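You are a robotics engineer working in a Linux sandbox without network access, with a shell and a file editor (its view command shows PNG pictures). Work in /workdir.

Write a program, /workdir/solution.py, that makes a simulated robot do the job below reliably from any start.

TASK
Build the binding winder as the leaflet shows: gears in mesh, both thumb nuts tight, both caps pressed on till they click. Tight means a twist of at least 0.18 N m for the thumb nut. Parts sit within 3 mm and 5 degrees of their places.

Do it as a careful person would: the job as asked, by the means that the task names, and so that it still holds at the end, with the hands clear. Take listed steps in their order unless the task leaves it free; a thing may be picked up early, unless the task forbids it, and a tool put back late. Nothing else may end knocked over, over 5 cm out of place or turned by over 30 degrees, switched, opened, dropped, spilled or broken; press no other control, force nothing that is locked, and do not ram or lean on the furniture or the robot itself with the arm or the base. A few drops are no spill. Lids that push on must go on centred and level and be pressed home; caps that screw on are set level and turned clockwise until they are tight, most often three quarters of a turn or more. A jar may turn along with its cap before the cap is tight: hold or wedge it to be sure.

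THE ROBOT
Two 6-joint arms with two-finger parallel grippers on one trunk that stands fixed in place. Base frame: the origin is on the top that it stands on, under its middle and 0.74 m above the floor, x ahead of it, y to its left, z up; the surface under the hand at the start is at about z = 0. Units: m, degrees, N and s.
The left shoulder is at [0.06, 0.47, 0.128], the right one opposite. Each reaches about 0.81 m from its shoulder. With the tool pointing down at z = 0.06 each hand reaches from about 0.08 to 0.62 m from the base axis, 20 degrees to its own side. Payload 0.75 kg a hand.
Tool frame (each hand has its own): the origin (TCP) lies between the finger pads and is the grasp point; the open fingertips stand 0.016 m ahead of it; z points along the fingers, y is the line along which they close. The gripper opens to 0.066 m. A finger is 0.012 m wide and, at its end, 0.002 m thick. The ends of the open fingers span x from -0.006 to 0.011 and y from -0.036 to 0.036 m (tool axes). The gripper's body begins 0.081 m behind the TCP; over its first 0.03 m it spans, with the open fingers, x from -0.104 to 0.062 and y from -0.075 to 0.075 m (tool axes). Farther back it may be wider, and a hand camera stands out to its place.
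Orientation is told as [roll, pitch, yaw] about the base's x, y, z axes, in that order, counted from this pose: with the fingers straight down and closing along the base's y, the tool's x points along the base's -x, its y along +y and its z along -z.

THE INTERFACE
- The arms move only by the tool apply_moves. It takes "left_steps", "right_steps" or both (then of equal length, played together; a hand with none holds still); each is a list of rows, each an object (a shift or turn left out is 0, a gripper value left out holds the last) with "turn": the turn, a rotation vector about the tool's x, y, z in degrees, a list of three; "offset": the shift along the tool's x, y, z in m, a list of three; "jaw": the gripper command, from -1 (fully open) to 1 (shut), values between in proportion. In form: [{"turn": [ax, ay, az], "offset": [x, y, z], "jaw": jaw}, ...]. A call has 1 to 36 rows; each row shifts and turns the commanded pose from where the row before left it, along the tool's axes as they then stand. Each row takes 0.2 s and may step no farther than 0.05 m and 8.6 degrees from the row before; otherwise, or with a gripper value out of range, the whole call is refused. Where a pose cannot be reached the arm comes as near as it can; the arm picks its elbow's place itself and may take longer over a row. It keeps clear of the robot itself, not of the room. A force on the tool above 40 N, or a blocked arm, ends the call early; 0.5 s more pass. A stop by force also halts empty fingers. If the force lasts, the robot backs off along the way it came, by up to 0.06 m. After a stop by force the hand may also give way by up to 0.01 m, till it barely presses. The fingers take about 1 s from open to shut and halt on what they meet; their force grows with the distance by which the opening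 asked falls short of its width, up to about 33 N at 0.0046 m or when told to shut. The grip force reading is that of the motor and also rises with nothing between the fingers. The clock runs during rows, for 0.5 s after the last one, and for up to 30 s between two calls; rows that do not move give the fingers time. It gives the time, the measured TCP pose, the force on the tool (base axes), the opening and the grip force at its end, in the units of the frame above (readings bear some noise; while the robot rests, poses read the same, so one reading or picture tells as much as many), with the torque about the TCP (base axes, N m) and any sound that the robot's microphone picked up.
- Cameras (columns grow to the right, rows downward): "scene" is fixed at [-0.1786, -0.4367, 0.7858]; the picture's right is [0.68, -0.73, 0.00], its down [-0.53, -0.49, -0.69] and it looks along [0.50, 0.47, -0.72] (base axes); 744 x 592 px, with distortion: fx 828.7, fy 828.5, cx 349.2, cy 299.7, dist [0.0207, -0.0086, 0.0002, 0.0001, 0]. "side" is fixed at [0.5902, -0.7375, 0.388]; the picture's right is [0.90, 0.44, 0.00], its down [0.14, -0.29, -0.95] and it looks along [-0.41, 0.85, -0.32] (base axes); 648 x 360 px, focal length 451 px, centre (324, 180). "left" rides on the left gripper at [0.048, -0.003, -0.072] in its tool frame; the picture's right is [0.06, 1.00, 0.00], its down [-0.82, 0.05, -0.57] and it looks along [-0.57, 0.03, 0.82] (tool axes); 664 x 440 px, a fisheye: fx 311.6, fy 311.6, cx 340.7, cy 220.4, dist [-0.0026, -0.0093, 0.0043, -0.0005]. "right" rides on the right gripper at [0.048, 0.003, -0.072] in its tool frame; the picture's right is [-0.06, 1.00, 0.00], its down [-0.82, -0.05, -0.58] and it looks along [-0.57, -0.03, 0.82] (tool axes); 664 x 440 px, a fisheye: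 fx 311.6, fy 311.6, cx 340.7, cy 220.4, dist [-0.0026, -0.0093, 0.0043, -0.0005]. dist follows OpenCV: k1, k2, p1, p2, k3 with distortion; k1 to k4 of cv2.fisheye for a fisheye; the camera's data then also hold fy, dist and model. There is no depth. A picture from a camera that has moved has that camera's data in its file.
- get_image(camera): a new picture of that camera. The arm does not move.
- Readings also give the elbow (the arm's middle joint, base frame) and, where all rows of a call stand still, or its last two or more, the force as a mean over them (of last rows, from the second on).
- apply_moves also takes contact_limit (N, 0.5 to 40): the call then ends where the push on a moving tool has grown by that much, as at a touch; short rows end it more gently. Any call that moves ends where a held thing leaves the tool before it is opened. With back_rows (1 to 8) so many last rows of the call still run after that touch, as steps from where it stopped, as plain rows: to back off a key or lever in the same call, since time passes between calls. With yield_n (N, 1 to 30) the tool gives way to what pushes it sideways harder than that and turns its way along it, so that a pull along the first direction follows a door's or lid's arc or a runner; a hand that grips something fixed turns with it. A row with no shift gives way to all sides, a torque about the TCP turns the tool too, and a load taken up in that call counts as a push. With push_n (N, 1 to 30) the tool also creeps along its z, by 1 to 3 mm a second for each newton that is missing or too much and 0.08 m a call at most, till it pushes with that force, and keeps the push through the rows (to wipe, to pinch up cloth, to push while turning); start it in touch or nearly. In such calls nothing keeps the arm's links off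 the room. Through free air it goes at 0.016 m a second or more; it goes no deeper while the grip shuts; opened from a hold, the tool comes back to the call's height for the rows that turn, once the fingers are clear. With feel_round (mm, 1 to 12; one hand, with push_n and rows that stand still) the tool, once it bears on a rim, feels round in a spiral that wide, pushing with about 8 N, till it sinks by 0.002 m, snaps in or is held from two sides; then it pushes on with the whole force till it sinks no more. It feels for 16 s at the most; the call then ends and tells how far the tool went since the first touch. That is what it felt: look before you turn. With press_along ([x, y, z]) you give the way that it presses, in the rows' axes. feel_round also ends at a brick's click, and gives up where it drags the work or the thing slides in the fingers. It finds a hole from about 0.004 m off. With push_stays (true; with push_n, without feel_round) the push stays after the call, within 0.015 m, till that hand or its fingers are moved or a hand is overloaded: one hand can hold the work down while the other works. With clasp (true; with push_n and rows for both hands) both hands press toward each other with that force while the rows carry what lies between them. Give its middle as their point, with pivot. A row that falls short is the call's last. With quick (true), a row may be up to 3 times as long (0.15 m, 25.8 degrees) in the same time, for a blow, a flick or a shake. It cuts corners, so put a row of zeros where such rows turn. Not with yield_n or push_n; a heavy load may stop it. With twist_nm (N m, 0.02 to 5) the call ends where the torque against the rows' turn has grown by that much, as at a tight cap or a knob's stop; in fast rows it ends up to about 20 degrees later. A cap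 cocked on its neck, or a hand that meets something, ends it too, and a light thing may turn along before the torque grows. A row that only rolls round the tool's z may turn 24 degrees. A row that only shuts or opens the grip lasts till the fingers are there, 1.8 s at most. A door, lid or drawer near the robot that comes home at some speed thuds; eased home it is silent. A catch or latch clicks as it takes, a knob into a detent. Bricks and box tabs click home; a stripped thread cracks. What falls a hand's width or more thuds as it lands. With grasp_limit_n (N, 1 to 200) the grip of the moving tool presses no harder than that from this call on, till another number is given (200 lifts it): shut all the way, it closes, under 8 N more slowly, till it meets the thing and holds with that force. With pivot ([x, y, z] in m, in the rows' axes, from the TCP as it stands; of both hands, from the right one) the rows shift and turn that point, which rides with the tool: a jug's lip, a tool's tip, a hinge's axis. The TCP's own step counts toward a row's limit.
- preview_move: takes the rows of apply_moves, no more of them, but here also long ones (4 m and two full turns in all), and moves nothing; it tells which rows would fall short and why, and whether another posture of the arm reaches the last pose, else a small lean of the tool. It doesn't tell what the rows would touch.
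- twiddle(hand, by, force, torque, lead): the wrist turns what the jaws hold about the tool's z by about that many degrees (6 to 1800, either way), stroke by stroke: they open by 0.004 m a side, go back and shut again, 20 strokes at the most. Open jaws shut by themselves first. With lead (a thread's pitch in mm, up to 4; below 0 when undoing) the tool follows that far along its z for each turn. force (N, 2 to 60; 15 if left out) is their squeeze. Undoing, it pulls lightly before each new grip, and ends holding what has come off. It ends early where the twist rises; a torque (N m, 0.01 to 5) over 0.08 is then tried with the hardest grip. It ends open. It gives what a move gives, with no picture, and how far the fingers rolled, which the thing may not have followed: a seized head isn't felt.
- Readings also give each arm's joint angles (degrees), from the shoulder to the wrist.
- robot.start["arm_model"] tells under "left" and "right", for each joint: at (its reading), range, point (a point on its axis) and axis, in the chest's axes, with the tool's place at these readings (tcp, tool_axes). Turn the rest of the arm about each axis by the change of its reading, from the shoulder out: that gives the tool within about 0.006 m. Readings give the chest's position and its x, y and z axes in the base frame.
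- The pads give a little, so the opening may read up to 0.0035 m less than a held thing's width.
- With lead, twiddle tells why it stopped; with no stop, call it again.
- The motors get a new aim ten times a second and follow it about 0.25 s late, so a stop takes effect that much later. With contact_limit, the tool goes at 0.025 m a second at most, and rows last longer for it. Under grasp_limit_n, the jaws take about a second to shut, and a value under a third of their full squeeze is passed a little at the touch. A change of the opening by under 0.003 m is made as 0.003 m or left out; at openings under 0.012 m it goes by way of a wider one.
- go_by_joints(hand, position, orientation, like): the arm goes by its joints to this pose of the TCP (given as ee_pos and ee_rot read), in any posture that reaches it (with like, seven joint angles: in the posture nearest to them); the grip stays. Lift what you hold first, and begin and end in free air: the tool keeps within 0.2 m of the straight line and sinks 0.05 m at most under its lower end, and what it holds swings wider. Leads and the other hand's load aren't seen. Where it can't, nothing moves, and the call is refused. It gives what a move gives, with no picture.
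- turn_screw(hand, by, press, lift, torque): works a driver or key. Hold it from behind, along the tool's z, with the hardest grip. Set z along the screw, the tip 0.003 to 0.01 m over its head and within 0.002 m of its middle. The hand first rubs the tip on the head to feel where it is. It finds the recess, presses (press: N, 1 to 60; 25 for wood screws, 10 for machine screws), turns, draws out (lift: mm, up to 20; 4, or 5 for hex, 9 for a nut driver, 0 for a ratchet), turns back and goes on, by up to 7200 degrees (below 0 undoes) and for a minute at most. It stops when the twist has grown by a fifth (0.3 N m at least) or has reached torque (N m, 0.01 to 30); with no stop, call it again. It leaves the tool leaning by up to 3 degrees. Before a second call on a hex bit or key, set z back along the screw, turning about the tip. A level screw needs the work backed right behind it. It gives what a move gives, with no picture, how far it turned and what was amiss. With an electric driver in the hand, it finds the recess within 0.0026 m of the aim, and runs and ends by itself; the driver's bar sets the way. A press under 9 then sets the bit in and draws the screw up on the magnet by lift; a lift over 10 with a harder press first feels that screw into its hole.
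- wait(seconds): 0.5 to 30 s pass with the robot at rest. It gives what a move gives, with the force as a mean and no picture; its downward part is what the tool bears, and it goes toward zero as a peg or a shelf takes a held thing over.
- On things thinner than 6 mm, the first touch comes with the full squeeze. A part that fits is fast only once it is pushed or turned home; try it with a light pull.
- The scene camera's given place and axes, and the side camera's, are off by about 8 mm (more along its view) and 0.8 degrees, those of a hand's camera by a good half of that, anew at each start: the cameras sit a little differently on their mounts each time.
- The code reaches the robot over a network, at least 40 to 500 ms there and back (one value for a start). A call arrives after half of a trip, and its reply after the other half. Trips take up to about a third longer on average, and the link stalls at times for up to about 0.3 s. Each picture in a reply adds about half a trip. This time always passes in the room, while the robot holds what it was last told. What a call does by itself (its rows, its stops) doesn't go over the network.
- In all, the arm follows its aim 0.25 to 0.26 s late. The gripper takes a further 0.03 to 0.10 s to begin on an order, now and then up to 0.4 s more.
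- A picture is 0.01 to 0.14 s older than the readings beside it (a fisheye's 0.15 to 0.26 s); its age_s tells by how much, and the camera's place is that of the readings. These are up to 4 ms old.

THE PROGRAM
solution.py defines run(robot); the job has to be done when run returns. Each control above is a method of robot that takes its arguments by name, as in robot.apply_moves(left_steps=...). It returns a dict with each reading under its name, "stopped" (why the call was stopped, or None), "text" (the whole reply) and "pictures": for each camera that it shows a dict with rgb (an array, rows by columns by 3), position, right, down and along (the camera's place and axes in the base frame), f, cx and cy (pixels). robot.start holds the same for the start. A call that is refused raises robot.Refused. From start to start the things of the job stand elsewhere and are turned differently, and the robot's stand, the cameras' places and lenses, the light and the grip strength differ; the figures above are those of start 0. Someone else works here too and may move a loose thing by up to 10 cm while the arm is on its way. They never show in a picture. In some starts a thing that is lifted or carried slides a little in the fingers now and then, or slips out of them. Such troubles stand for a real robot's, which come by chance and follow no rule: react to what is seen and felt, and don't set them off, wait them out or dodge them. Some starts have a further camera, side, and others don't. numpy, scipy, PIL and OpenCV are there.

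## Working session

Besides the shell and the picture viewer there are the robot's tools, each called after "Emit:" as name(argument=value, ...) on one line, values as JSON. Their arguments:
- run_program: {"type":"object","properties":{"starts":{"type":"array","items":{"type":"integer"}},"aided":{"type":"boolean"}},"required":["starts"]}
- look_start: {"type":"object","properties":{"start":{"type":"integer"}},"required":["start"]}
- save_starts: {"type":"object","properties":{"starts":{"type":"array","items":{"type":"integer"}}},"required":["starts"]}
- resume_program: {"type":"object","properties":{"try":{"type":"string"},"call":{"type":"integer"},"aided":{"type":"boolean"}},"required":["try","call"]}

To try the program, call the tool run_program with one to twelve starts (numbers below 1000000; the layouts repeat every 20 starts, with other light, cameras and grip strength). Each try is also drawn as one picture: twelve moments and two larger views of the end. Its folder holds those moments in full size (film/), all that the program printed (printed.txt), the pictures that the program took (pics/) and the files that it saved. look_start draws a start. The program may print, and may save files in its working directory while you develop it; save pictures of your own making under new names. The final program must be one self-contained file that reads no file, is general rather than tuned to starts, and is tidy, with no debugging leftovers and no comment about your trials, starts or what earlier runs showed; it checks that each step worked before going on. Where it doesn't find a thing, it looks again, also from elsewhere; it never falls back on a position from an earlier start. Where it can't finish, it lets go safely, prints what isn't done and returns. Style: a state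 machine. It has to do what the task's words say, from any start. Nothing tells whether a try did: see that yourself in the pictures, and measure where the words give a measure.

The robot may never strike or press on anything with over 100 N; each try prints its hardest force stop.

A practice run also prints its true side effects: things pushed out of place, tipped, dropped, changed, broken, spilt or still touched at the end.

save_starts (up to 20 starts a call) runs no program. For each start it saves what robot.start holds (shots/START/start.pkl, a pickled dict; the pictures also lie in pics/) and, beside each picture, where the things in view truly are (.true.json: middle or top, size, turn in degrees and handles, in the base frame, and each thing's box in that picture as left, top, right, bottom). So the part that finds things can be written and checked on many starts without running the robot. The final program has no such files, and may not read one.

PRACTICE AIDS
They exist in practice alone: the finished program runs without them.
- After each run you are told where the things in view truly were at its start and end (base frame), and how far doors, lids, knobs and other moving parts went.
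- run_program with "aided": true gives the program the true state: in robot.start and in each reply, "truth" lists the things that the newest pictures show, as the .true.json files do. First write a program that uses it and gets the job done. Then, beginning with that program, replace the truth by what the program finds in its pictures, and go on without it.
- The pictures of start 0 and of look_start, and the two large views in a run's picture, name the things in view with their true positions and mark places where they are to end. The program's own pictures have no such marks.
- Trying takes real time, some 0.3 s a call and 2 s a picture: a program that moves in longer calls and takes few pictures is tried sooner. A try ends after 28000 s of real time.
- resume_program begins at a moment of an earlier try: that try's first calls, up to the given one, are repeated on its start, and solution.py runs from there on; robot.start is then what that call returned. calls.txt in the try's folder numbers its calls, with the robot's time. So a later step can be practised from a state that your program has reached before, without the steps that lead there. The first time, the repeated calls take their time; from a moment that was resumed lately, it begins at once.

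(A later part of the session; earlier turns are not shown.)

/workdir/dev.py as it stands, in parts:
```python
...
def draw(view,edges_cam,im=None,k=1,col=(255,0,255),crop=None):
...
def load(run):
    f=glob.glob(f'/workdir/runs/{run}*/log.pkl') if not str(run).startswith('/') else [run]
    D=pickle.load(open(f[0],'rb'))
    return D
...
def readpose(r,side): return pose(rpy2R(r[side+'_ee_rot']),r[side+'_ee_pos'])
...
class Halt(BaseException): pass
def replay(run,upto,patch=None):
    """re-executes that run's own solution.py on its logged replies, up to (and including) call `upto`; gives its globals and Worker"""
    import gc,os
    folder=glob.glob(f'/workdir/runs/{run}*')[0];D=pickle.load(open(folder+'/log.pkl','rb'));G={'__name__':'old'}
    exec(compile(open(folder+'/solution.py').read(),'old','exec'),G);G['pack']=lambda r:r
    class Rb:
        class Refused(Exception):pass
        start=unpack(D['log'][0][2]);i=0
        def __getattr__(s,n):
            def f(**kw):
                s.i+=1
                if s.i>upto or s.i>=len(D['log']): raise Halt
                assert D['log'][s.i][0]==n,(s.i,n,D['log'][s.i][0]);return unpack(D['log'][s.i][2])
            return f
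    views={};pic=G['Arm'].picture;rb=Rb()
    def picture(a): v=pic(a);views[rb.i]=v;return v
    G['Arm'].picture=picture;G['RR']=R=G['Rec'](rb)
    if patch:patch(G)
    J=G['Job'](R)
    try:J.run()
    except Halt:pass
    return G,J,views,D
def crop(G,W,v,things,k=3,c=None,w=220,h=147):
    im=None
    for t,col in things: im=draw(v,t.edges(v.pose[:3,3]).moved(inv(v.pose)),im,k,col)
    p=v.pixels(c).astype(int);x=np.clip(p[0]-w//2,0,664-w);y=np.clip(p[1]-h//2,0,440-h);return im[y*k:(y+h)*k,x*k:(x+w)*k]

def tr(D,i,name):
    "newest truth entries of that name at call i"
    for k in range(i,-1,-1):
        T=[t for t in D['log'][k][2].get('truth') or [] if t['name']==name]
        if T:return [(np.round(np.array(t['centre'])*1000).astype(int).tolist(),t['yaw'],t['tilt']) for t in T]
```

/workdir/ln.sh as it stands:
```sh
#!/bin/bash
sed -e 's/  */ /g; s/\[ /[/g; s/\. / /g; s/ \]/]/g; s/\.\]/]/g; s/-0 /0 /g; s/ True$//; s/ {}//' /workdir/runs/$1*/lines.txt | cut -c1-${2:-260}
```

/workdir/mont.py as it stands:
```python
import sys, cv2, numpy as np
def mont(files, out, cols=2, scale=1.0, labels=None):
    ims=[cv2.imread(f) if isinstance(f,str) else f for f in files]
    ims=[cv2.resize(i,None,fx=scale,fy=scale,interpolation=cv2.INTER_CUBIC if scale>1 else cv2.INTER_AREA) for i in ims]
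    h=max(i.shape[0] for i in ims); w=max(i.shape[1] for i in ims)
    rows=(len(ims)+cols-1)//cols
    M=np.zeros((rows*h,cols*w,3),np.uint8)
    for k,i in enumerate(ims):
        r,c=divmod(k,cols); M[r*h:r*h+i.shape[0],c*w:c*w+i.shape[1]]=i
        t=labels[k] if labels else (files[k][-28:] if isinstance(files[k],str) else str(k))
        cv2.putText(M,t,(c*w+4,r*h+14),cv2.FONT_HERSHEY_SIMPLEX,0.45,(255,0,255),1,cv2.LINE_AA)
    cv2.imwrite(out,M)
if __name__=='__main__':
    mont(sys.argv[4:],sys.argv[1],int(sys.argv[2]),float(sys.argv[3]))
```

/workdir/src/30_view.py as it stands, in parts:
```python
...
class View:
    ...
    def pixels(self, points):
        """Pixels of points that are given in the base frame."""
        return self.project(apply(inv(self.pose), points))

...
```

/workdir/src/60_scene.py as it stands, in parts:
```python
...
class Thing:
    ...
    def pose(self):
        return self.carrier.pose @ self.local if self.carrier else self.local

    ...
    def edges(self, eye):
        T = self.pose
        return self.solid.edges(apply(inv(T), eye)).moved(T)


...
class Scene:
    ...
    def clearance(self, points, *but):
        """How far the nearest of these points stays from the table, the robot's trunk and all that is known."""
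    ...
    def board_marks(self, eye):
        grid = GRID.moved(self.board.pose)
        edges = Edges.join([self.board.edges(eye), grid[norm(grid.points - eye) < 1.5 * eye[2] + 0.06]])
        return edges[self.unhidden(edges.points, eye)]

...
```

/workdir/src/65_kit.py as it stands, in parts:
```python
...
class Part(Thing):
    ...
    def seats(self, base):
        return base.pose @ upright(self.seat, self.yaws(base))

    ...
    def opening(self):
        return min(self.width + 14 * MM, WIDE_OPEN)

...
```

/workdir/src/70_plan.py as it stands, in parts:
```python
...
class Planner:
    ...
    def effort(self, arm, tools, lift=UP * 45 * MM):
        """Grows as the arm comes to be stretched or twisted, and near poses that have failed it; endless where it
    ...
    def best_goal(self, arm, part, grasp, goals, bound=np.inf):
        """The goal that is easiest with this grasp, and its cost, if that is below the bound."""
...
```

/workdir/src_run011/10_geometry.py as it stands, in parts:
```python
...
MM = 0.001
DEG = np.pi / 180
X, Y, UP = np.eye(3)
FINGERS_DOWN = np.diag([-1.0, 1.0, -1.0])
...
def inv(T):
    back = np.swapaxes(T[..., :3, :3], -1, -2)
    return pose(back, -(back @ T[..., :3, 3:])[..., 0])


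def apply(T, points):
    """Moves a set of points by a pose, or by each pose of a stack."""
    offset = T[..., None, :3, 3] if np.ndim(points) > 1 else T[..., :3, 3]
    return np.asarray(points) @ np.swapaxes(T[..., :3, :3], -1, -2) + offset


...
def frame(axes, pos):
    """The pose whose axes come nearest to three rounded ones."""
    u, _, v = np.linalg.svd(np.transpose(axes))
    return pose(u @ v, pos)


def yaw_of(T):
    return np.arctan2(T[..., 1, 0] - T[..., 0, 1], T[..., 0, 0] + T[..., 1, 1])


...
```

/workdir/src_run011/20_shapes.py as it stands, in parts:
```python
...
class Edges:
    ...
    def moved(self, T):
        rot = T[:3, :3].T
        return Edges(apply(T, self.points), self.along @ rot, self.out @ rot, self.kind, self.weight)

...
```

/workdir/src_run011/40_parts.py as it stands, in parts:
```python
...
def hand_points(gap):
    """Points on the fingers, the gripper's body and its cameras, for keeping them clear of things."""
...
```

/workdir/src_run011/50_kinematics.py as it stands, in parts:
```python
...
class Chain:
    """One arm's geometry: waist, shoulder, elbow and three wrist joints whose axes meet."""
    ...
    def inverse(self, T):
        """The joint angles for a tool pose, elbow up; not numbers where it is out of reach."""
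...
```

```bash
cd /workdir; cat > t.py <<'E'
from dev import *
rows=[]
for s in (40,41,43,44,48,52):
    D=load(f'015_start{s}');L=open(f'runs/015_start{s}/lines.txt').read().split('\n')
    ch={h:Chain(D['log'][0][2]['arm_model'][h],frame(D['log'][0][2]['chest axes'],D['log'][0][2]['chest position'])) for h in('left','right')}
    for l in L:
        w=l.split()
        if len(w)>2 and w[1]=='aimed':
            i=int(w[0]);h=[k for k in D['log'][i+1][1] if k.endswith('steps')][0][:-6]
            j=i if D['log'][i][0]!='get_image' else i-1
            q0=ch[h].inverse(readpose(D['log'][j][2],h));q1=ch[h].inverse(readpose(D['log'][i+1][2],h))
            g=[m for m in L if m.split()[1:2]==['gate'] and int(m.split()[0])>i][0]
            rows.append((s,i,h[0],(q1-q0)/DEG,g.split()[-1],int(g.split()[0])-i,D['log'][i][0]))
A=np.array([r[3] for r in rows]);P=np.array([r[4]=='PASS' for r in rows])
print(len(A),P.sum());print('pass mean',A[P].mean(0),'sd',A[P].std(0));print('miss mean',A[~P].mean(0),'sd',A[~P].std(0))
for r in rows[::3]:print(*r[:6])
E
python3 t.py; ./ln.sh 015_start43 200 | awk '$1>=286 && $1<=345' | cut -c1-100
```

```text
84 58
pass mean [ 0.    0.63  0.04  0.01 -0.11  0.01] sd [0.05 0.3  0.16 0.17 0.21 0.17]
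miss mean [-0.01  0.42 -0.06  0.04 -0.2   0.05] sd [0.05 0.18 0.16 0.19 0.31 0.24]
40 38 r [-0.03  0.23 -0.    0.06  0.27 -0.03] PASS 3
40 125 l [ 0.04  0.69  0.13 -0.53 -0.19  0.4 ] PASS 1
40 253 l [-0.15  0.4  -0.07  0.34 -0.37 -0.21] MISS 3
40 369 l [-0.02  0.52 -0.12  0.08 -0.28 -0.04] MISS 3
40 391 l [-0.09  0.68 -0.3   0.28  0.29 -0.17] MISS 3
40 465 r [-0.03  0.08  0.16  0.02 -0.04 -0.03] PASS 2
41 106 l [ 0.    0.14  0.14  0.29 -0.4   0.01] PASS 3
41 203 r [ 0.05  0.78  0.02 -0.29 -0.09 -0.07] PASS 1
41 438 r [-0.08  0.32 -0.06  0.09 -0.33 -0.15] PASS 2
41 507 l [ 0.01  0.55 -0.07  0.09 -0.37 -0.  ] MISS 3
43 66 l [-0.05  0.3  -0.04 -0.3  -0.06 -0.15] MISS 3
43 157 l [ 0.06  0.2  -0.03 -0.08 -0.29  0.49] PASS 3
43 304 l [ 0.03  0.55 -0.22 -0.09  0.37  0.46] MISS 3
43 327 l [-0.06  0.45  0.17  0.21 -0.61  0.4 ] MISS 3
43 480 l [ 0.01  0.47  0.   -0.02 -0.16  0.03] PASS 2
43 569 r [-0.09  0.39 -0.1   0.1  -0.    0.  ] PASS 3
44 41 r [ 0.13  0.68 -0.01 -0.16 -0.    0.14] PASS 1
44 137 l [-0.04  0.41  0.32  0.52 -0.44 -0.42] PASS 1
44 283 l [ 0.03  0.92  0.05 -0.02 -0.26  0.16] PASS 1
44 412 r [ 0.02  0.13  0.23  0.19 -0.56 -0.  ] MISS 3
44 474 r [ 0.02  0.43 -0.18 -0.1  -0.26  0.04] MISS 3
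44 509 r [-0.03  0.8  -0.04  0.2  -0.05 -0.06] PASS 1
48 55 l [ 0.02  0.72  0.47  0.02 -0.37 -0.03] PASS 1
48 144 r [ 0.04  0.59  0.4   0.03 -0.46 -0.22] PASS 1
48 358 l [ 0.07  0.66 -0.   -0.09 -0.56  0.07] PASS 2
52 74 l [-0.04  0.99 -0.06 -0.    0.08 -0.06] PASS 1
52 162 r [ 0.03  0.84 -0.1   0.02 -0.04  0.02] PASS 1
52 396 r [ 0.    0.36  0.27  0.06 -0.23  0.  ] PASS 2
286 turned small gear 10.6 0.62
286 follow 0.72 1.0 69 [0 0 1.9 -0.4 -0.4 -0.1]
288 follow 0.76 1.0 68 [0 0 0 0 0.1 0.1]
288 settle [0.5 1.8 0.5] [0.1 -0.2 -0.1]
289 settle [-0.7 0 0.7] [-0.3 0.2 0.4]
292 held 0.63 0.72 p1.0 [0.7 2.4 0] [0.2 0.3 -0.1]
292 == mount thumb nut 622.0
294 base 0.72 86 [-0.4 0.4 -1.3]
294 held 0.67 0.69 p1.0 [1.1 1.4 -0.1] [0.1 -0.1 -0]
296 held 0.74 0.71 p1.0 [0 0 0] [0.1 0 -0.1]
296 settle [0.6 -1.7 0.5] [-0.3 0 0.1]
297 settle [0.3 -0.2 0.7] [0 0.1 0.2]
297 aimed [0 -0.1 -0.2 0.1 -0.1 12.1]
298 bear [1.1 -0.6 9.6]
299 bear [1.3 -0.7 9.6]
300 gate 9.8 [0 0 -0.2 1.6 -0.8 9.3] MISS
302 base 0.68 77 [-0.3 -0.5 -0.4]
302 held 0.68 0.68 p1.0 [-1.6 3.3 0.2] [1 0.2 -0.9]
302 settle [0.3 -0.9 -2.9] [-3.4 0.1 -0.3]
303 settle [-0.5 0.9 -0.3] [0.2 -0.1 0.3]
304 settle [-0.1 0.5 -0.1] [0.2 -0.2 0.3]
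304 aimed [-0.3 0.1 -0.3 0.7 -0.5 12.9]
305 bear [0.2 -0.3 10.2]
306 bear [0.4 -0.4 10]
307 gate 9.8 [-0.2 0.7 0.2 0.4 -0.6 9.8] MISS
309 base 0.64 78 [0.1 0 -0.3]
309 held 0.67 0.70 p1.0 [-0.7 2.1 0.1] [0.3 0 -0.2]
309 settle [0.9 -1.7 -1.1] [-2.3 -0.5 -0.1]
310 settle [0.6 0 -0.5] [0 -0.3 0]
311 settle [1.2 -0.3 0.2] [0 -0.4 -0.1]
312 settle [-0.7 -0.4 0.2] [0 0.1 -0.1]
313 settle [-0.1 -0.3 -0.1] [0 -0.1 -0.1]
313 aimed [-0.1 0.1 0.1 1 0.1 12.9]
314 bear [1 -0.3 10.1]
315 bear [1.5 -0.6 9.6]
316 gate 9.8 [-0.2 0 0.3 1.8 -0.6 9.5] MISS
318 base 0.63 83 [0 0 -0.2]
318 held 0.70 0.68 p1.0 [0 0.1 0] [-0.1 0 0.1]
318 settle [-1.3 0.7 -1.6] [0.1 0.3 -0.3]
319 settle [-0.9 0.7 0.8] [-0.1 0.1 -0.3]
320 settle [0.6 -0.5 1.1] [-0.4 -0.3 -0.2]
321 settle [0.4 -0.2 1.1] [-0.3 -0.2 -0.2]
321 aimed [0.1 0.3 0.2 -0.6 0.4 11.7]
322 bear [0.1 0 9.6]
323 bear [0.6 -0.3 9.3]
324 gate 9.8 [0 0.2 0.3 0.5 -0.2 8.6] MISS
326 held 0.57 0.71 p1.0 [-0.8 7.5 0.1] [0.9 0.1 -1.3]
326 settle [0.6 -3.2 -2.9] [-6.9 -2.9 0.1]
327 settle [0.4 0.1 0.5] [0 -0.4 -0.1]
327 aimed [-0.2 0.3 0.1 0.1 -1.4 12.3]
328 bear [0.9 -1.6 8.9]
329 bear [1.1 -1.7 8.8]
330 gate 9.8 [-0.5 0.4 0.5 1.3 -1.5 8.6] MISS
332 base 0.59 90 [0.3 0.2 -0.5]
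332 held 0.31 0.69 p1.0 [0.6 8.7 -0.4] [0.3 -0.1 -0.9]
332 settle [0.7 0.5 -3] [-6.8 -4.5 0.3]
333 settle [0.6 -1.1 -0.2] [0.2 -0.1 -0.1]
334 settle [0.5 -0.3 -0.5] [0.7 -0.2 -0.4]
335 settle [0.3 -0.4 -0.6] [0.8 -0.3 -0.2]
335 aimed [-0.8 -0.1 0.2 0.5 0.9 13.4]
336 bear [2.7 1 8]
337 bear [2.9 0.7 7.7]
338 gate 9.8 [-0.8 0 0.8 3.1 0.7 7.5] MISS
340 base 0.68 92 [0.5 -0.6 3]
340 held 0.44 0.63 p0.6 [0.3 8.9 -0.2] [0.3 -0.1 -1.5]
340 settle [-3.9 2.2 -2.3] [-7.2 -4.4 0.3]
341 settle [0.9 1 -0.4] [0.3 0 0.7]
342 settle [0.5 0.3 -0.3] [-0.3 0.8 2]
343 settle [1.4 -0.3 0] [-0.1 0.1 1]
344 settle [-0.3 -0.6 -0.6] [0 0.4 0.9]
344 aimed [0.2 -0.4 -0.9 -0.7 0.3 13.4]
345 gate 9.8 [0.6 0.3 -1.2 -0.6 0.5 6.8] PASS
```

```bash
cd /workdir; cat > t.py <<'E'
from dev import *
import io,contextlib
out=[]
for s in eval(sys.argv[1]):
    def patch(G):
        f=G['Arm'].follow
        def follow(a,path,gap=None,free=True):
            who=sys._getframe(1).f_code.co_name;who2=sys._getframe(2).f_code.co_name;who3=sys._getframe(3).f_code.co_name
            q,aim,sag,known=a.q,a.aim,a.sag,a.aim_known
            f(a,path,gap,free)
            out.append(dict(s=s,i=len(G['RR'].log)-1,side=a.side,who=(who,who2,who3),q=q,aim=aim,sag=sag,known=known,q1=a.q,aim1=a.aim,path=np.array(path),free=free))
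        G['Arm'].follow=follow
    with contextlib.redirect_stdout(io.StringIO()): replay(f'015_start{s}',700,patch)
pickle.dump(out,open(f'follow_{sys.argv[2]}.pkl','wb'))
E
python3 t.py "40,41,43" a & python3 t.py "44,48,52" b; wait
cat > t2.py <<'E'
from dev import *
O=pickle.load(open('follow_a.pkl','rb'))+pickle.load(open('follow_b.pkl','rb'))
S=[o for o in O if o['who'][1]=='sink' and o['known']]
for name,T in(('gate sink',[o for o in S if not o['free']]),('free sink down',[o for o in S if o['free'] and o['path'][-1][1]>o['q'][1]]),('free sink up',[o for o in S if o['free'] and o['path'][-1][1]<o['q'][1]])):
    print(name,len(T))
    dq=np.array([o['q1']-o['q'] for o in T])/DEG;e=np.array([o['aim1']-o['q'] for o in T])/DEG;sag=np.array([o['sag'] for o in T])/DEG
    want=np.array([o['path'][-1]-o['q'] for o in T])/DEG
    print('  shoulder want',want[:,1].mean(),'got',dq[:,1].mean(),'sd of diff',(dq-want)[:,1].std())
    for j in(0,2,3,4,5):
        A=np.c_[np.ones(len(T)),e[:,j],sag[:,j],dq[:,1]];c=np.linalg.lstsq(A,dq[:,j],rcond=None)[0]
        print('  j',j,'mean %.2f sd %.2f'%(dq[:,j].mean(),dq[:,j].std()),'e %.2f+-%.2f sag %.2f+-%.2f'%(e[:,j].mean(),e[:,j].std(),sag[:,j].mean(),sag[:,j].std()),'coef',c,'res %.2f'%(dq[:,j]-A@c).std())
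E
python3 t2.py
```

```text
bash:  5449 Killed                     python3 t.py "44,48,52" b
Traceback (most recent call last):
  File "/workdir/t2.py", line 2, in <module>
    O=pickle.load(open('follow_a.pkl','rb'))+pickle.load(open('follow_b.pkl','rb'))
                                                         ~~~~^^^^^^^^^^^^^^^^^^^^^
FileNotFoundError: [Errno 2] No such file or directory: 'follow_b.pkl'
```

```bash
cd /workdir; sed -i 's/^def replay(run,upto,patch=None):/def replay(run,upto,patch=None,keep=12):/; s/    def picture(a): v=pic(a);views\[rb.i\]=v;return v/    def picture(a):\n        v=pic(a);views[rb.i]=v\n        if len(views)>keep: views.pop(min(views))\n        return v/' dev.py; python3 t.py "44,48,52" b; python3 t2.py
```

```text
gate sink 98
  shoulder want 0.7581700530725369 got 0.5681684498261564 sd of diff 0.21211569149905213
  j 0 mean -0.01 sd 0.05 e 0.06+-0.22 sag 0.06+-0.20 coef [ 0.    0.18 -0.19 -0.01] res 0.05
  j 2 mean 0.00 sd 0.20 e 0.04+-0.50 sag 0.02+-0.47 coef [ 0.07  0.47 -0.37 -0.15] res 0.15
  j 3 mean 0.02 sd 0.16 e 0.14+-0.52 sag 0.12+-0.46 coef [ 0.03  0.71 -0.77 -0.04] res 0.12
  j 4 mean -0.14 sd 0.26 e -0.11+-0.44 sag -0.08+-0.39 coef [-0.18  0.85 -0.65  0.14] res 0.17
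  j 5 mean 0.03 sd 0.20 e 0.11+-0.56 sag 0.14+-0.50 coef [ 0.08  0.64 -0.7  -0.04] res 0.17
free sink down 80
  shoulder want 0.24995421745634633 got 0.2667067436248991 sd of diff 0.1540100938174997
  j 0 mean 0.01 sd 0.08 e 0.04+-0.21 sag 0.04+-0.21 coef [-0.    0.01  0.01  0.03] res 0.08
  j 2 mean -0.00 sd 0.12 e -0.05+-0.45 sag -0.05+-0.45 coef [ 0.07  0.01  0.01 -0.26] res 0.11
  j 3 mean -0.01 sd 0.09 e 0.14+-0.48 sag 0.14+-0.48 coef [-0.02 -0.04 -0.04  0.06] res 0.08
  j 4 mean -0.07 sd 0.18 e -0.06+-0.37 sag -0.06+-0.37 coef [-0.15  0.06  0.06  0.34] res 0.16
  j 5 mean 0.02 sd 0.13 e 0.05+-0.39 sag 0.05+-0.39 coef [ 0.02 -0.02 -0.02  0.01] res 0.13
free sink up 81
  shoulder want -0.2701273213506992 got -0.27108584556314486 sd of diff 0.1560702288908695
  j 0 mean 0.00 sd 0.05 e 0.11+-0.23 sag 0.11+-0.23 coef [0.01 0.   0.   0.02] res 0.05
  j 2 mean 0.06 sd 0.19 e 0.08+-0.40 sag 0.08+-0.40 coef [ 0.02  0.03  0.03 -0.14] res 0.19
  j 3 mean -0.01 sd 0.11 e 0.01+-0.48 sag 0.01+-0.48 coef [-0.03 -0.02 -0.02 -0.1 ] res 0.11
  j 4 mean -0.03 sd 0.21 e -0.10+-0.37 sag -0.10+-0.37 coef [0.04 0.02 0.02 0.24] res 0.21
  j 5 mean 0.03 sd 0.13 e 0.27+-0.48 sag 0.27+-0.48 coef [ 0.03 -0.01 -0.01 -0.03] res 0.13
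```

```bash
cd /workdir; ./ln.sh 015_start45 200 | awk '$1>=345 && $1<=480' | grep -vE "settle|bear|candidate" | cut -c1-110 | head -70; ./ln.sh 015_start45 200 | grep -E "vote small|turned small" | cut -c1-50 | paste -sd'|' | cut -c1-1500
```

```text
345 base 0.55 211 [0.1 0.5 2.2]
345 turned middle gear 2.4 0.67
353 slow -49.1 15.9 25.1 False
356 base 0.57 174 [0 0 0.1]
362 slow -30.7 -1.3 24.8
363 final -32.7 37.7
365 == check thumb nut 731.2
366 on pin 0:0.81 6:0.46 2:0.77 4:0.66 10:0.44 p1.0
366 check [0 -0.1 0 -0.2 0 0]
366 == choose thumb nut 731.2
366 == plan reel 731.2
366 left True lean 0.0 at [472.8 394.7 12] 0.0 yaw 6.1 -60.7
366 == pick reel 731.2
368 follow 0.95 1.0 113 [0 -0.1 -0.4 -0.2 0 -0]
370 follow 0.93 1.0 120 [0 0 -0.2 0 -0.1 0.2]
371 grip 54.3
373 held 0.89 0.85 p1.0 [0.1 -0.1 0] [-0.1 -0.4 -0.7]
373 == mount reel 744.0
375 held 0.87 0.83 p0.9 [0 0 -0.2] [0 0 -0.2]
375 vote small gear [0 0 0]
377 held 0.91 0.86 p0.9 [0 0 0.1] [0 0 -0.1]
381 aimed [1 0.1 0 0 0.4 26.5]
384 gate 24.0 [0.9 0.6 0.3 -0.3 0.3 22.5] MISS
386 held 0.90 0.84 p0.9 [0 0.1 -0.1] [0 0 -0]
388 aimed [0.2 0.1 0.4 -0.3 0.2 27.7]
391 gate 24.0 [0.5 0.2 0.3 1 1 24] MISS
393 held 0.91 0.86 p0.9 [0.1 0 -0.2] [0 0 -0]
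394 aimed [-0.1 -0.3 0.2 1.1 -0.3 27.1]
397 gate 24.0 [0 -0.2 0.2 2 -0.3 24.3] MISS
399 held 0.90 0.86 p0.9 [0 0.1 -0] [0 0 0]
401 aimed [-0.1 0.1 -0.3 -0.5 0.3 28]
404 gate 24.0 [0.3 0.8 -0.3 -0.5 1.5 24.1] MISS
406 held 0.89 0.84 p0.9 [0 0 -0.1] [0 0 0]
413 aimed [0 -0.2 0.1 0.8 -0.6 26]
416 gate 24.0 [0.1 0.4 0.1 -0.7 -0.3 24] MISS
418 held 0.90 0.85 p0.9 [0 -0.1 0] [0 0 -0]
420 aimed [-0.1 -0.2 0.2 1 0.5 27.9]
423 gate 24.0 [0 0.1 0.1 0.9 0.3 23.9] MISS
425 held 0.90 0.86 p0.9 [0 0 -0.1] [0 0 -0]
431 aimed [0 0.4 0.6 -1.1 -0.7 27.2]
434 gate 24.0 [0 0.9 0.6 -1 -0.8 24] MISS
436 held 0.88 0.84 p0.9 [0 0 -0] [0 0 0]
437 aimed [-0.1 -0.2 0 1.6 -0.7 26.3]
440 gate 24.0 [-0.1 -0.1 0 2 -0.4 23.9] MISS
442 held 0.90 0.85 p0.9 [0.1 0.1 -0.1] [0.1 0 -0]
445 aimed [0.2 0.4 0.3 -0.7 1.2 27.8]
448 gate 24.0 [0.2 0.9 0.2 -1.6 1 23.9] MISS
450 held 0.88 0.83 p0.9 [-0.1 0 -0.1] [0 0 -0]
455 aimed [-0.7 0.3 0.3 -1.2 -1.5 27]
458 gate 24.0 [-0.6 0.6 0.3 -1.5 -1.1 24.1] MISS
458 TROUBLE the reel does not slip onto its place
458 == recover reel 875.6
461 == mount reel 878.9
463 held 0.88 0.83 p0.9 [0 -0.1 -0] [0 0 -0]
463 vote small gear [0 0 0]
465 held 0.91 0.84 p0.9 [-0.1 0 -0.1] [0 0 0]
466 aimed [0.3 0.1 -0.1 0.6 0.1 26.8]
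469 gate 24.0 [0.4 0.7 0.1 0.4 0.3 22.9] MISS
471 held 0.90 0.85 p0.9 [0 -0.1 0] [0 0 -0.1]
473 aimed [-0.3 0 0 0.2 0.4 28.3]
476 gate 24.0 [0 0.7 0 -0.6 1.2 24.3] MISS
478 held 0.88 0.84 p0.9 [0 0 0] [0 0 0]
480 aimed [0.1 -0.1 0 0.6 -0.3 26.8]
22 vote small gear [2.8 5.9 2.6]|112 vote small gear [9.7 2.4 2.8]|155 turned small gear -1.8 0.74|169 turned small gear -11.7 0.54|375 vote small gear [0 0 0]|463 vote small gear [0 0 0]|573 vote small gear [0 0 0]|654 vote small gear [0 0 0]|751 vote small gear [0 0 0]|828 vote small gear [0 0 0]|943 vote small gear [0 0 0]|1018 vote small gear [0 0 0]|1111 turned small gear 15.2 0.78|1119 vote small gear [0 0 0]|1310 vote small gear [0 0 0]
```

```bash
cd /workdir; cat > t.py <<'E'
from dev import *
import io,contextlib
D=load('015_start45')
print([(i,tr(D,i,'small gear')[0][1]) for i in (112,140,150,155,160,165,169,175,190,366,375,386,463,1111,1130)])
with contextlib.redirect_stdout(io.StringIO()): G,J,V,D=replay('015_start45',378,keep=60)
sg=J.parts[2];print(yaw_of(sg.pose)/DEG,list(V))
ims=[]
for i in (169,366,375,377):
    v=V[i];ims.append(crop(G,J,v,[],c=apply(sg.pose,UP*.05)) if 0 else None)
    p=v.pixels(apply(sg.pose,UP*.04)).astype(int);x=np.clip(p[0]-110,0,444);y=np.clip(p[1]-80,0,280)
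    ims[-1]=cv2.resize(v.rgb[y:y+160,x:x+220,::-1].astype(np.uint8),None,fx=2.5,fy=2.5,interpolation=cv2.INTER_CUBIC)
cv2.imwrite('o.png',np.vstack([np.hstack(ims[:2]),np.hstack(ims[2:])]))
E
python3 t.py
```

```text
[(112, -145.0), (140, -124.0), (150, -124.0), (155, -124.0), (160, -123.0), (165, -123.0), (169, -123.0), (175, -123.0), (190, -123.0), (366, -123.0), (375, -123.0), (386, -125.0), (463, -120.0), (1111, -120.0), (1130, -120.0)]
44.29482301007881 [79, 83, 85, 87, 100, 104, 106, 108, 112, 114, 116, 124, 139, 143, 145, 147, 151, 153, 155, 165, 169, 172, 174, 178, 180, 182, 187, 191, 194, 201, 208, 215, 223, 231, 238, 245, 253, 256, 258, 261, 263, 265, 273, 282, 286, 289, 298, 306, 314, 321, 329, 336, 345, 356, 366, 368, 370, 373, 375, 377]
```

View /workdir/o.png

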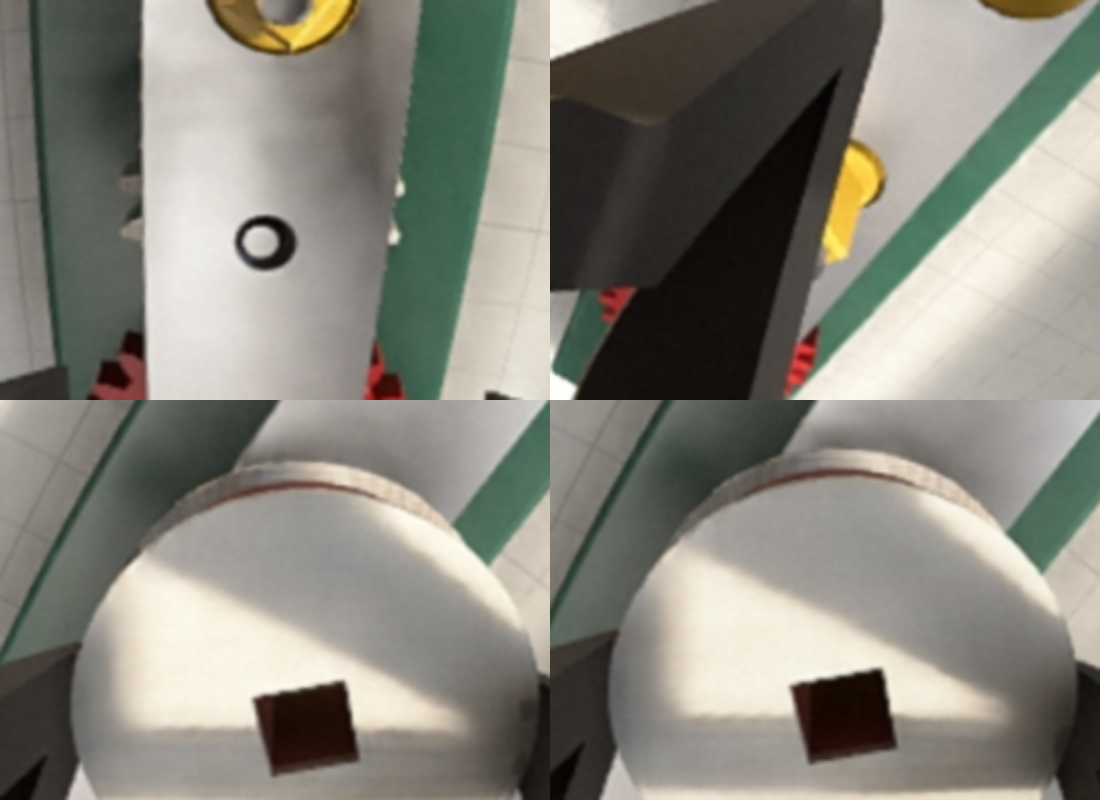

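```bash
cd /workdir; ./ln.sh 015_start48 200 | grep -B12 -m1 "no way" | cut -c1-110; cat > t.py <<'E'
from dev import *
import io,contextlib
n=int([l for l in open('runs/015_start48/lines.txt') if 'no way' in l][0].split()[0])
with contextlib.redirect_stdout(io.StringIO()): G,J,V,D=replay('015_start48',n)
p=J.parts[8];P=J.planner;S=J.scene
print(p.last_seen is not None, p.pose[:3,3] if p.pose is not None else None, S.leaflet.pose[:3,3],S.sticks.pose[:3,3],S.board.pose[:3,3])
grasps,leans=p.grasps(p.leans)
for arm in J.worker.arms:
    e=P.effort(arm,p.pose@grasps);print(arm.side,arm.calibration.x[:6]/DEG,np.isfinite(e).sum())
    for k in np.where(np.isfinite(e))[0]:
        hand=apply(p.pose@grasps[k],hand_points(p.opening()))
        fr=[S.clearance(hand+UP*u*MM,p)/MM for u in(3,12,25,45)]
        print('  lean %.0f yaw %.0f e %.1f'%(leans[k]/DEG,yaw_of(p.pose@grasps[k]@pose(FINGERS_DOWN))/DEG,e[k]),np.array(fr),'%.1f'%P.best_goal(arm,p,grasps[k],p.seats(S.base))[1])
E
python3 t.py | head -40
```

```text
383 settle [-0.2 -0.4 0.3] [-0.3 0 0.2]
383 aimed [0 0.3 -0.2 -0.7 0.3 16.5]
384 gate 13.8 [-0.2 -0.1 -0.1 0.1 -0.2 9.9] PASS
385 lower 9.9 0 [-0.7 -0.5 0.8] [1.6 3.7 2.6]
386 lower 0.8 0 [-0.4 0 0.5] [-5.7 -10.7 0.1]
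386 seated [0.2 -0.1 0 0 -0.4 0.5] False
388 held 0.83 0.77 p1.0 [-0.2 0 -0.1] [0 0.1 0]
391 == check crank 752.0
392 on pin 0:0.76 14:0.37 p1.0
392 check [0 0.3 -0.6 0 -0.2 0] False
392 == choose crank 752.0
392 == plan crank cap 752.0
392 TROUBLE found no way to bring the crank cap to its place
False [0.5  0.03 0.  ] [0.5  0.05 0.  ] [0.45 0.05 0.02] [0.33 0.05 0.  ]
left [ 0.34  0.15 -0.38 -2.58  0.09 -0.51] 45
  lean -25 yaw 0 e 0.4 [ 0.51  4.76 16.65 28.49] 0.0
  lean -35 yaw 0 e 0.7 [-0.45  5.1  16.69 29.72] 0.0
  lean -25 yaw 15 e 1.7 [-1.37  3.29 13.54 24.43] 0.0
  lean -35 yaw 15 e 1.0 [-0.86  3.21 14.75 25.64] 0.0
  lean 25 yaw 75 e 1.9 [-14.72 -14.81  -9.44 -11.36] 1.4
  lean 35 yaw 75 e 1.3 [-14.32 -14.37 -14.36 -11.22] 1.8
  lean 15 yaw 90 e 2.3 [-13.2  -12.53  -5.45   5.44] 1.0
  lean 25 yaw 90 e 1.1 [-14.41 -12.4  -10.52   0.38] 1.4
  lean 35 yaw 90 e 1.3 [-12.97 -14.31 -13.4   -5.71] 1.8
  lean 15 yaw 105 e 1.7 [-8.27 -3.37  3.71 14.6 ] 1.0
  lean 25 yaw 105 e 1.3 [-7.54 -2.64  4.44 15.34] 1.4
  lean 35 yaw 105 e 1.4 [-10.55  -5.65   1.43  12.33] 1.8
  lean 15 yaw 120 e 1.7 [-7.83 -2.93  4.15 15.04] 1.0
  lean 25 yaw 120 e 1.5 [-6.65 -1.75  5.33 16.22] 1.4
  lean 35 yaw 120 e 1.5 [-5.49 -0.59  6.49 17.39] 1.8
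  lean 15 yaw 150 e 1.7 [-4.95  1.22  8.3  19.19] 1.0
  lean 25 yaw 150 e 1.5 [-4.7   2.5   9.58 20.48] 1.4
  lean 35 yaw 150 e 1.4 [-4.32  0.74 10.91 21.8 ] 1.8
  lean 15 yaw 165 e 1.6 [-0.78  3.63 11.72 22.61] 1.0
  lean 25 yaw 165 e 1.2 [-0.49  3.71 13.03 23.92] 1.4
  lean 35 yaw 165 e 1.2 [-0.6   2.54 12.95 25.29] 1.8
  lean 15 yaw -180 e 2.1 [ 1.22  5.44 15.74 26.63] 1.0
  lean 25 yaw -180 e 1.0 [ 0.4   5.72 17.07 27.96] 1.4
  lean 35 yaw -180 e 1.1 [-0.6   6.1  16.33 29.34] 1.8
  lean 25 yaw -165 e 1.7 [-0.49  3.71 13.03 23.92] 1.4
  lean 35 yaw -165 e 1.1 [-0.6   3.79 14.4  25.29] 1.8
  lean -25 yaw -105 e 1.6 [-12.62 -13.96 -10.31  -8.79] 0.0
  lean -35 yaw -105 e 1.1 [-14.95 -14.23 -13.85 -13.49] 0.0
  lean -25 yaw -90 e 0.5 [-14.21 -13.78  -9.13   1.76] 0.0
  lean -35 yaw -90 e 0.9 [-12.67 -12.43 -14.72  -3.83] 0.0
  lean -15 yaw -75 e 0.8 [-8.38 -3.48  3.6  14.49] 0.0
  lean -25 yaw -75 e 0.3 [-7.57 -2.67  4.41 15.3 ] 0.0
  lean -35 yaw -75 e 0.6 [-9.74 -4.84  2.24 13.14] 0.0
  lean -15 yaw -60 e 0.4 [-7.57 -2.66  4.42 15.31] 0.0
  lean -25 yaw -60 e 0.1 [-6.5  -1.6   5.48 16.37] 0.0
  lean -35 yaw -60 e 0.3 [-5.79 -0.56  6.52 17.42] 0.0
  lean -15 yaw -45 e 0.3 [-5.83 -0.93  6.15 17.04] 0.0
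  lean -25 yaw -45 e 0.0 [-5.71  0.18  7.26 18.16] 0.0
```

```bash
cd /workdir; ./ln.sh 015_start43 200 | awk '$1>=345 && $1<=385' | grep -vE "settle|candidate" | cut -c1-130;  ./ln.sh 015_start43 200 | grep -E -B3 "crank is not" | cut -c1-130; ./ln.sh 015_start43 200 | grep -A25 -m1 "crank is not" | grep -v settle | cut -c1-100
```

```text
345 gate 9.8 [0.6 0.3 -1.2 -0.6 0.5 6.8] PASS
346 lower 1.0 0 [-0.2 0.6 -0.4] [-3.1 5.2 13.1]
346 seated [0.2 -0.1 -0.7 -0.5 0.4 5.4] False
348 base 0.80 86 [0.1 -0.6 -0.1]
348 held 0.70 0.69 p0.6 [0 0 -0] [0.5 0 -0.5]
351 == check thumb nut 724.8
352 base 0.71 284 [0.3 0.7 0.1]
352 on pin 0:0.34 6:0.68 2:0.34 4:0.53 10:0.26 p1.0
352 check [0.1 0 -0.8 0.4 0.3 5.8] False
352 == fasten thumb nut 724.8
355 base 0.67 130 [-0.2 -0.5 -0.2]
357 TROUBLE the left hand was stopped: stopped in row 15 (left hand): the force on the tool passed its limit at 43 N (the readings
357 == recover thumb nut 742.9
360 == search thumb nut 746.5
364 == check thumb nut 759.2
366 base 0.69 513 [0 0.8 -0.6]
366 on pin 0:0.48 6:0.67 2:0.56 4:0.63 10:0.47 p1.0
366 check [0 -0.1 0.2 -0.1 0.6 5.8] False
366 == fasten thumb nut 764.6
369 base 0.70 132 [0.6 1.1 0]
374 stroke -319.0 7.7 24.1 False [0.9 -1.3 4.8]
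381 stroke -319.5 8.4 24.1 False [-0.1 0.3 6.3]
494 right True lean 25.0 at [542.3 -219.2 4] 18.0 yaw -129.9 -46.0
494 == pick crank 1067.8
498 follow 0.83 1.0 125 [0.6 1.2 -0.1 -4.6 0.3 2.1]
498 TROUBLE the crank is not where it was
--
524 follow 0.77 1.0 133 [0.5 1 0.1 -0.2 0.2 0.2]
526 base 0.73 62 [0.7 3.3 -2.7]
526 follow 0.27 1.0 144 [2.3 -0.5 3.6 3.6 -3.8 0.2]
526 TROUBLE the crank is not where it was
498 TROUBLE the crank is not where it was
498 == recover crank 1084.2
501 == search crank 1090.0
512 candidate [547.4 -219.6 2.8] 16.6 0.93 0.81 0
512 candidate [549.4 -221.1 0.2] 17.9 0.92 0.81 0
512 candidate [545.8 -217.9 5.4] 14.0 0.92 0.83 0
515 candidate [547.4 -219.6 2.8] 16.6 0.93 0.81 0
515 candidate [549.4 -221.1 0.2] 17.9 0.92 0.81 0
515 candidate [545.8 -217.9 5.4] 14.0 0.92 0.83 0
517 candidate [547.4 -219.6 2.8] 16.6 0.93 0.81 0
517 candidate [549.4 -221.1 0.2] 17.9 0.92 0.81 0
517 candidate [545.8 -217.9 5.4] 14.0 0.92 0.83 0
520 candidate [547.4 -219.6 2.8] 16.6 0.93 0.81 0
520 candidate [549.4 -221.1 0.2] 17.9 0.92 0.81 0
520 candidate [545.8 -217.9 5.4] 14.0 0.92 0.83 0
522 candidate [547.4 -219.6 2.8] 16.6 0.93 0.82 1
522 candidate [549.4 -221.1 0.2] 17.9 0.92 0.82 1
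522 candidate [545.8 -217.9 5.4] 14.0 0.92 0.81 1
522 == resume crank 1168.2
522 == plan crank 1168.2
522 right True lean 35.0 at [546.9 -218.9 3.6] 16.3 yaw 49.8 134.0
522 == pick crank 1168.2
524 follow 0.77 1.0 133 [0.5 1 0.1 -0.2 0.2 0.2]
526 base 0.73 62 [0.7 3.3 -2.7]
526 follow 0.27 1.0 144 [2.3 -0.5 3.6 3.6 -3.8 0.2]
526 TROUBLE the crank is not where it was
```

```bash
cd /workdir; cat > t.py <<'E'
from dev import *
D=load('015_start43')
for i in range(351,361):
    n,kw,r=D['log'][i];rows=kw.get('left_steps',[])
    print(i,n,len(rows),np.round(np.sum([x.get('offset',[0,0,0]) for x in rows],0)*1000,1) if rows else '',np.round(np.sum([x.get('turn',[0,0,0]) for x in rows],0),1) if rows else '',r.get('left_ee_pos'),r.get('left_ee_rot'),r.get('left_wrist_force'),r.get('left_joint angles'),r.get('left_finger_gap'))
print([ (np.round(x.get('turn',0),1).tolist(),np.round(np.multiply(x.get('offset',0),1000),1).tolist()) for x in D['log'][357][1]['left_steps'][:20]])
E
python3 t.py; ./ln.sh 015_start43 200 | awk '$1>=353 && $1<=357' | cut -c1-130
```

```text
351 apply_moves 9 [-32.7   0.9 -40.1] [-0.3 -0.8  0.1] [0.3008, 0.1781, 0.1296] [0.9, -36.8, -58.9] [1.2, -1.3, -5.5] [47.3, -11.8, 0.0, 130.5, 14.2, 25.6, -22.2] 0.0401
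352 get_image 0   None None None None None
353 apply_moves 14 [ 3.3 -1.1 24.4] [-2.5 35.  -2.6] [0.3061, 0.172, 0.1128] [2.9, -3.2, -55.6] [-3.8, 6.8, -1.1] [51.9, 6.7, 0.0, 104.2, -3.0, 65.7, -2.5] 0.0401
354 apply_moves 9 [0 0 0] [   0.     0.  -161.5] [0.3061, 0.1718, 0.1127] [-3.9, 1.7, 105.9] [-4.8, 7.0, -2.0] [52.0, 6.9, 0.0, 103.9, -3.2, 66.1, 159.2] 0.0401
355 get_image 0   None None None None None
356 apply_moves 27 [-1.7  4.7 32.5] [-1.2  0.2 -1. ] [0.3091, 0.1697, 0.0984] [-3.6, 3.2, 106.1] [-2.3, 5.4, 31.6] [51.4, 7.8, 0.0, 105.7, -2.3, 62.1, 158.5] 0.0405
357 apply_moves 16 [-0.8  6.1  6.8] [-0.8 -0.3  0.3] [0.3091, 0.1699, 0.0989] [-3.4, 4.2, 106.1] [-1.3, 1.4, 5.6] [51.1, 7.3, 0.0, 106.4, -1.8, 61.2, 158.0] 0.0401
358 wait 0   [0.3092, 0.1698, 0.099] [-3.4, 4.2, 106.1] [-1.6, 1.1, 2.3] [51.1, 7.3, 0.0, 106.4, -1.8, 61.2, 158.0] 0.0401
359 apply_moves 7 [  6.4  -0.  -35.4] [ 0.8  0.2 -0.9] [0.3072, 0.1675, 0.1254] [-3.8, 3.3, 107.1] [0.6, -0.4, -4.6] [51.9, 6.1, 0.0, 102.5, -2.5, 66.9, 160.0] 0.0401
360 wait 0   [0.3073, 0.1674, 0.1259] [-3.8, 3.4, 107.1] [0.7, -1.6, -4.2] [51.9, 6.0, 0.0, 102.5, -2.5, 66.9, 160.0] 0.0401
[([1.2, 0.6, -0.0], [0.0, -4.1, -12.3]), ([-0.4, -0.5, 0.1], [0.4, 1.9, 5.5]), ([-0.1, -0.0, -0.0], [-0.1, 0.4, 0.6]), ([-0.1, -0.0, -0.0], [-0.1, 0.6, 0.9]), ([-0.1, -0.0, 0.2], [-0.1, 0.7, 1.2]), ([-0.2, -0.0, -0.0], [-0.1, 0.9, 1.4]), ([-0.2, -0.0, -0.0], [-0.1, 1.0, 1.6]), ([-0.2, -0.0, 0.1], [-0.1, 1.0, 1.6]), ([-0.2, -0.0, -0.0], [-0.1, 1.0, 1.6]), ([-0.2, -0.0, 0.1], [-0.1, 0.8, 1.4]), ([-0.1, -0.0, -0.0], [-0.1, 0.7, 1.2]), ([-0.1, -0.0, -0.0], [-0.1, 0.5, 0.9]), ([-0.1, -0.0, -0.0], [-0.0, 0.4, 0.6]), ([-0.1, -0.0, 0.1], [-0.1, 0.2, 0.4]), ([-0.0, -0.1, 0.0], [-0.2, 0.2, 0.3]), (0, 0)]
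355 base 0.67 130 [-0.2 -0.5 -0.2]
355 settle [-6 -5.1 -29.4] [-1.7 1.6 -0]
356 settle [-8.2 -2.5 -14.6] [-0.2 1.8 -0.2]
357 TROUBLE the left hand was stopped: stopped in row 15 (left hand): the force on the tool passed its limit at 43 N (the readings
357 == recover thumb nut 742.9
```

```bash
cd /workdir; cat > t.py <<'E'
from dev import *
import io,contextlib
ims=[]
def patch(G):
    f=G['Finder'].follow
    def follow(s,part,view,reach):
        i=len(G['RR'].log)-1
        if i in(498,524,526):
            im=draw(view,part.edges(view.pose[:3,3]).moved(inv(view.pose)),None,1);im=draw(view,s.scene.board_marks(view.pose[:3,3]).moved(inv(view.pose)),im,1,(0,200,0));ims.append(im)
        return f(s,part,view,reach)
    G['Finder'].follow=follow
with contextlib.redirect_stdout(io.StringIO()): G,J,V,D=replay('015_start43',527,patch)
print([(i,tr(D,i,'crank')) for i in (498,524,526,540)],[V[i].oriented for i in(524,526)])
cv2.imwrite('o.png',np.hstack(ims[1:]))
E
python3 t.py;  ./ln.sh 015_start43 200 | awk '$1>=527 && $1<=552' | grep -vE "settle|candidate" | cut -c1-100
```

```text
[(498, [([527, -225, 28], -172.0, 16)]), (524, [([527, -225, 28], -172.0, 16)]), (526, [([517, -227, 32], -167.0, 0)]), (540, [([515, -227, 32], -166.0, 0)])] [True, True]
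529 == search crank 1185.0
531 base 0.74 267 [-0.6 -3.5 3]
533 == resume crank 1197.0
533 == plan crank 1197.0
533 right True lean 15.0 at [540.9 -219.5 11.6] 0.9 yaw 29.7 104.1
533 == pick crank 1197.0
535 follow 0.88 1.0 138 [-0.1 0.1 -0.1 0.1 -0.1 0.3]
537 follow 0.72 1.0 158 [0 0.1 0.2 0.3 0.2 0.6]
541 grip 24.5
543 held 0.50 0.63 p1.0 [-0.4 0.1 -0.4] [1.6 1 -0.4]
543 == mount crank 1220.1
545 base 0.77 304 [0.3 0.4 0.4]
545 held 0.68 0.63 p1.0 [0.2 -0.2 0] [0 -0.1 0.1]
545 vote large gear [4.8 3.7 1.2 0.5 1.6 2.7]
547 held 0.73 0.67 p1.0 [0.4 0 -0.2] [0 -0.1 -0]
552 aimed [1.2 0.3 0.3 -0.3 -0.3 16.5]
```

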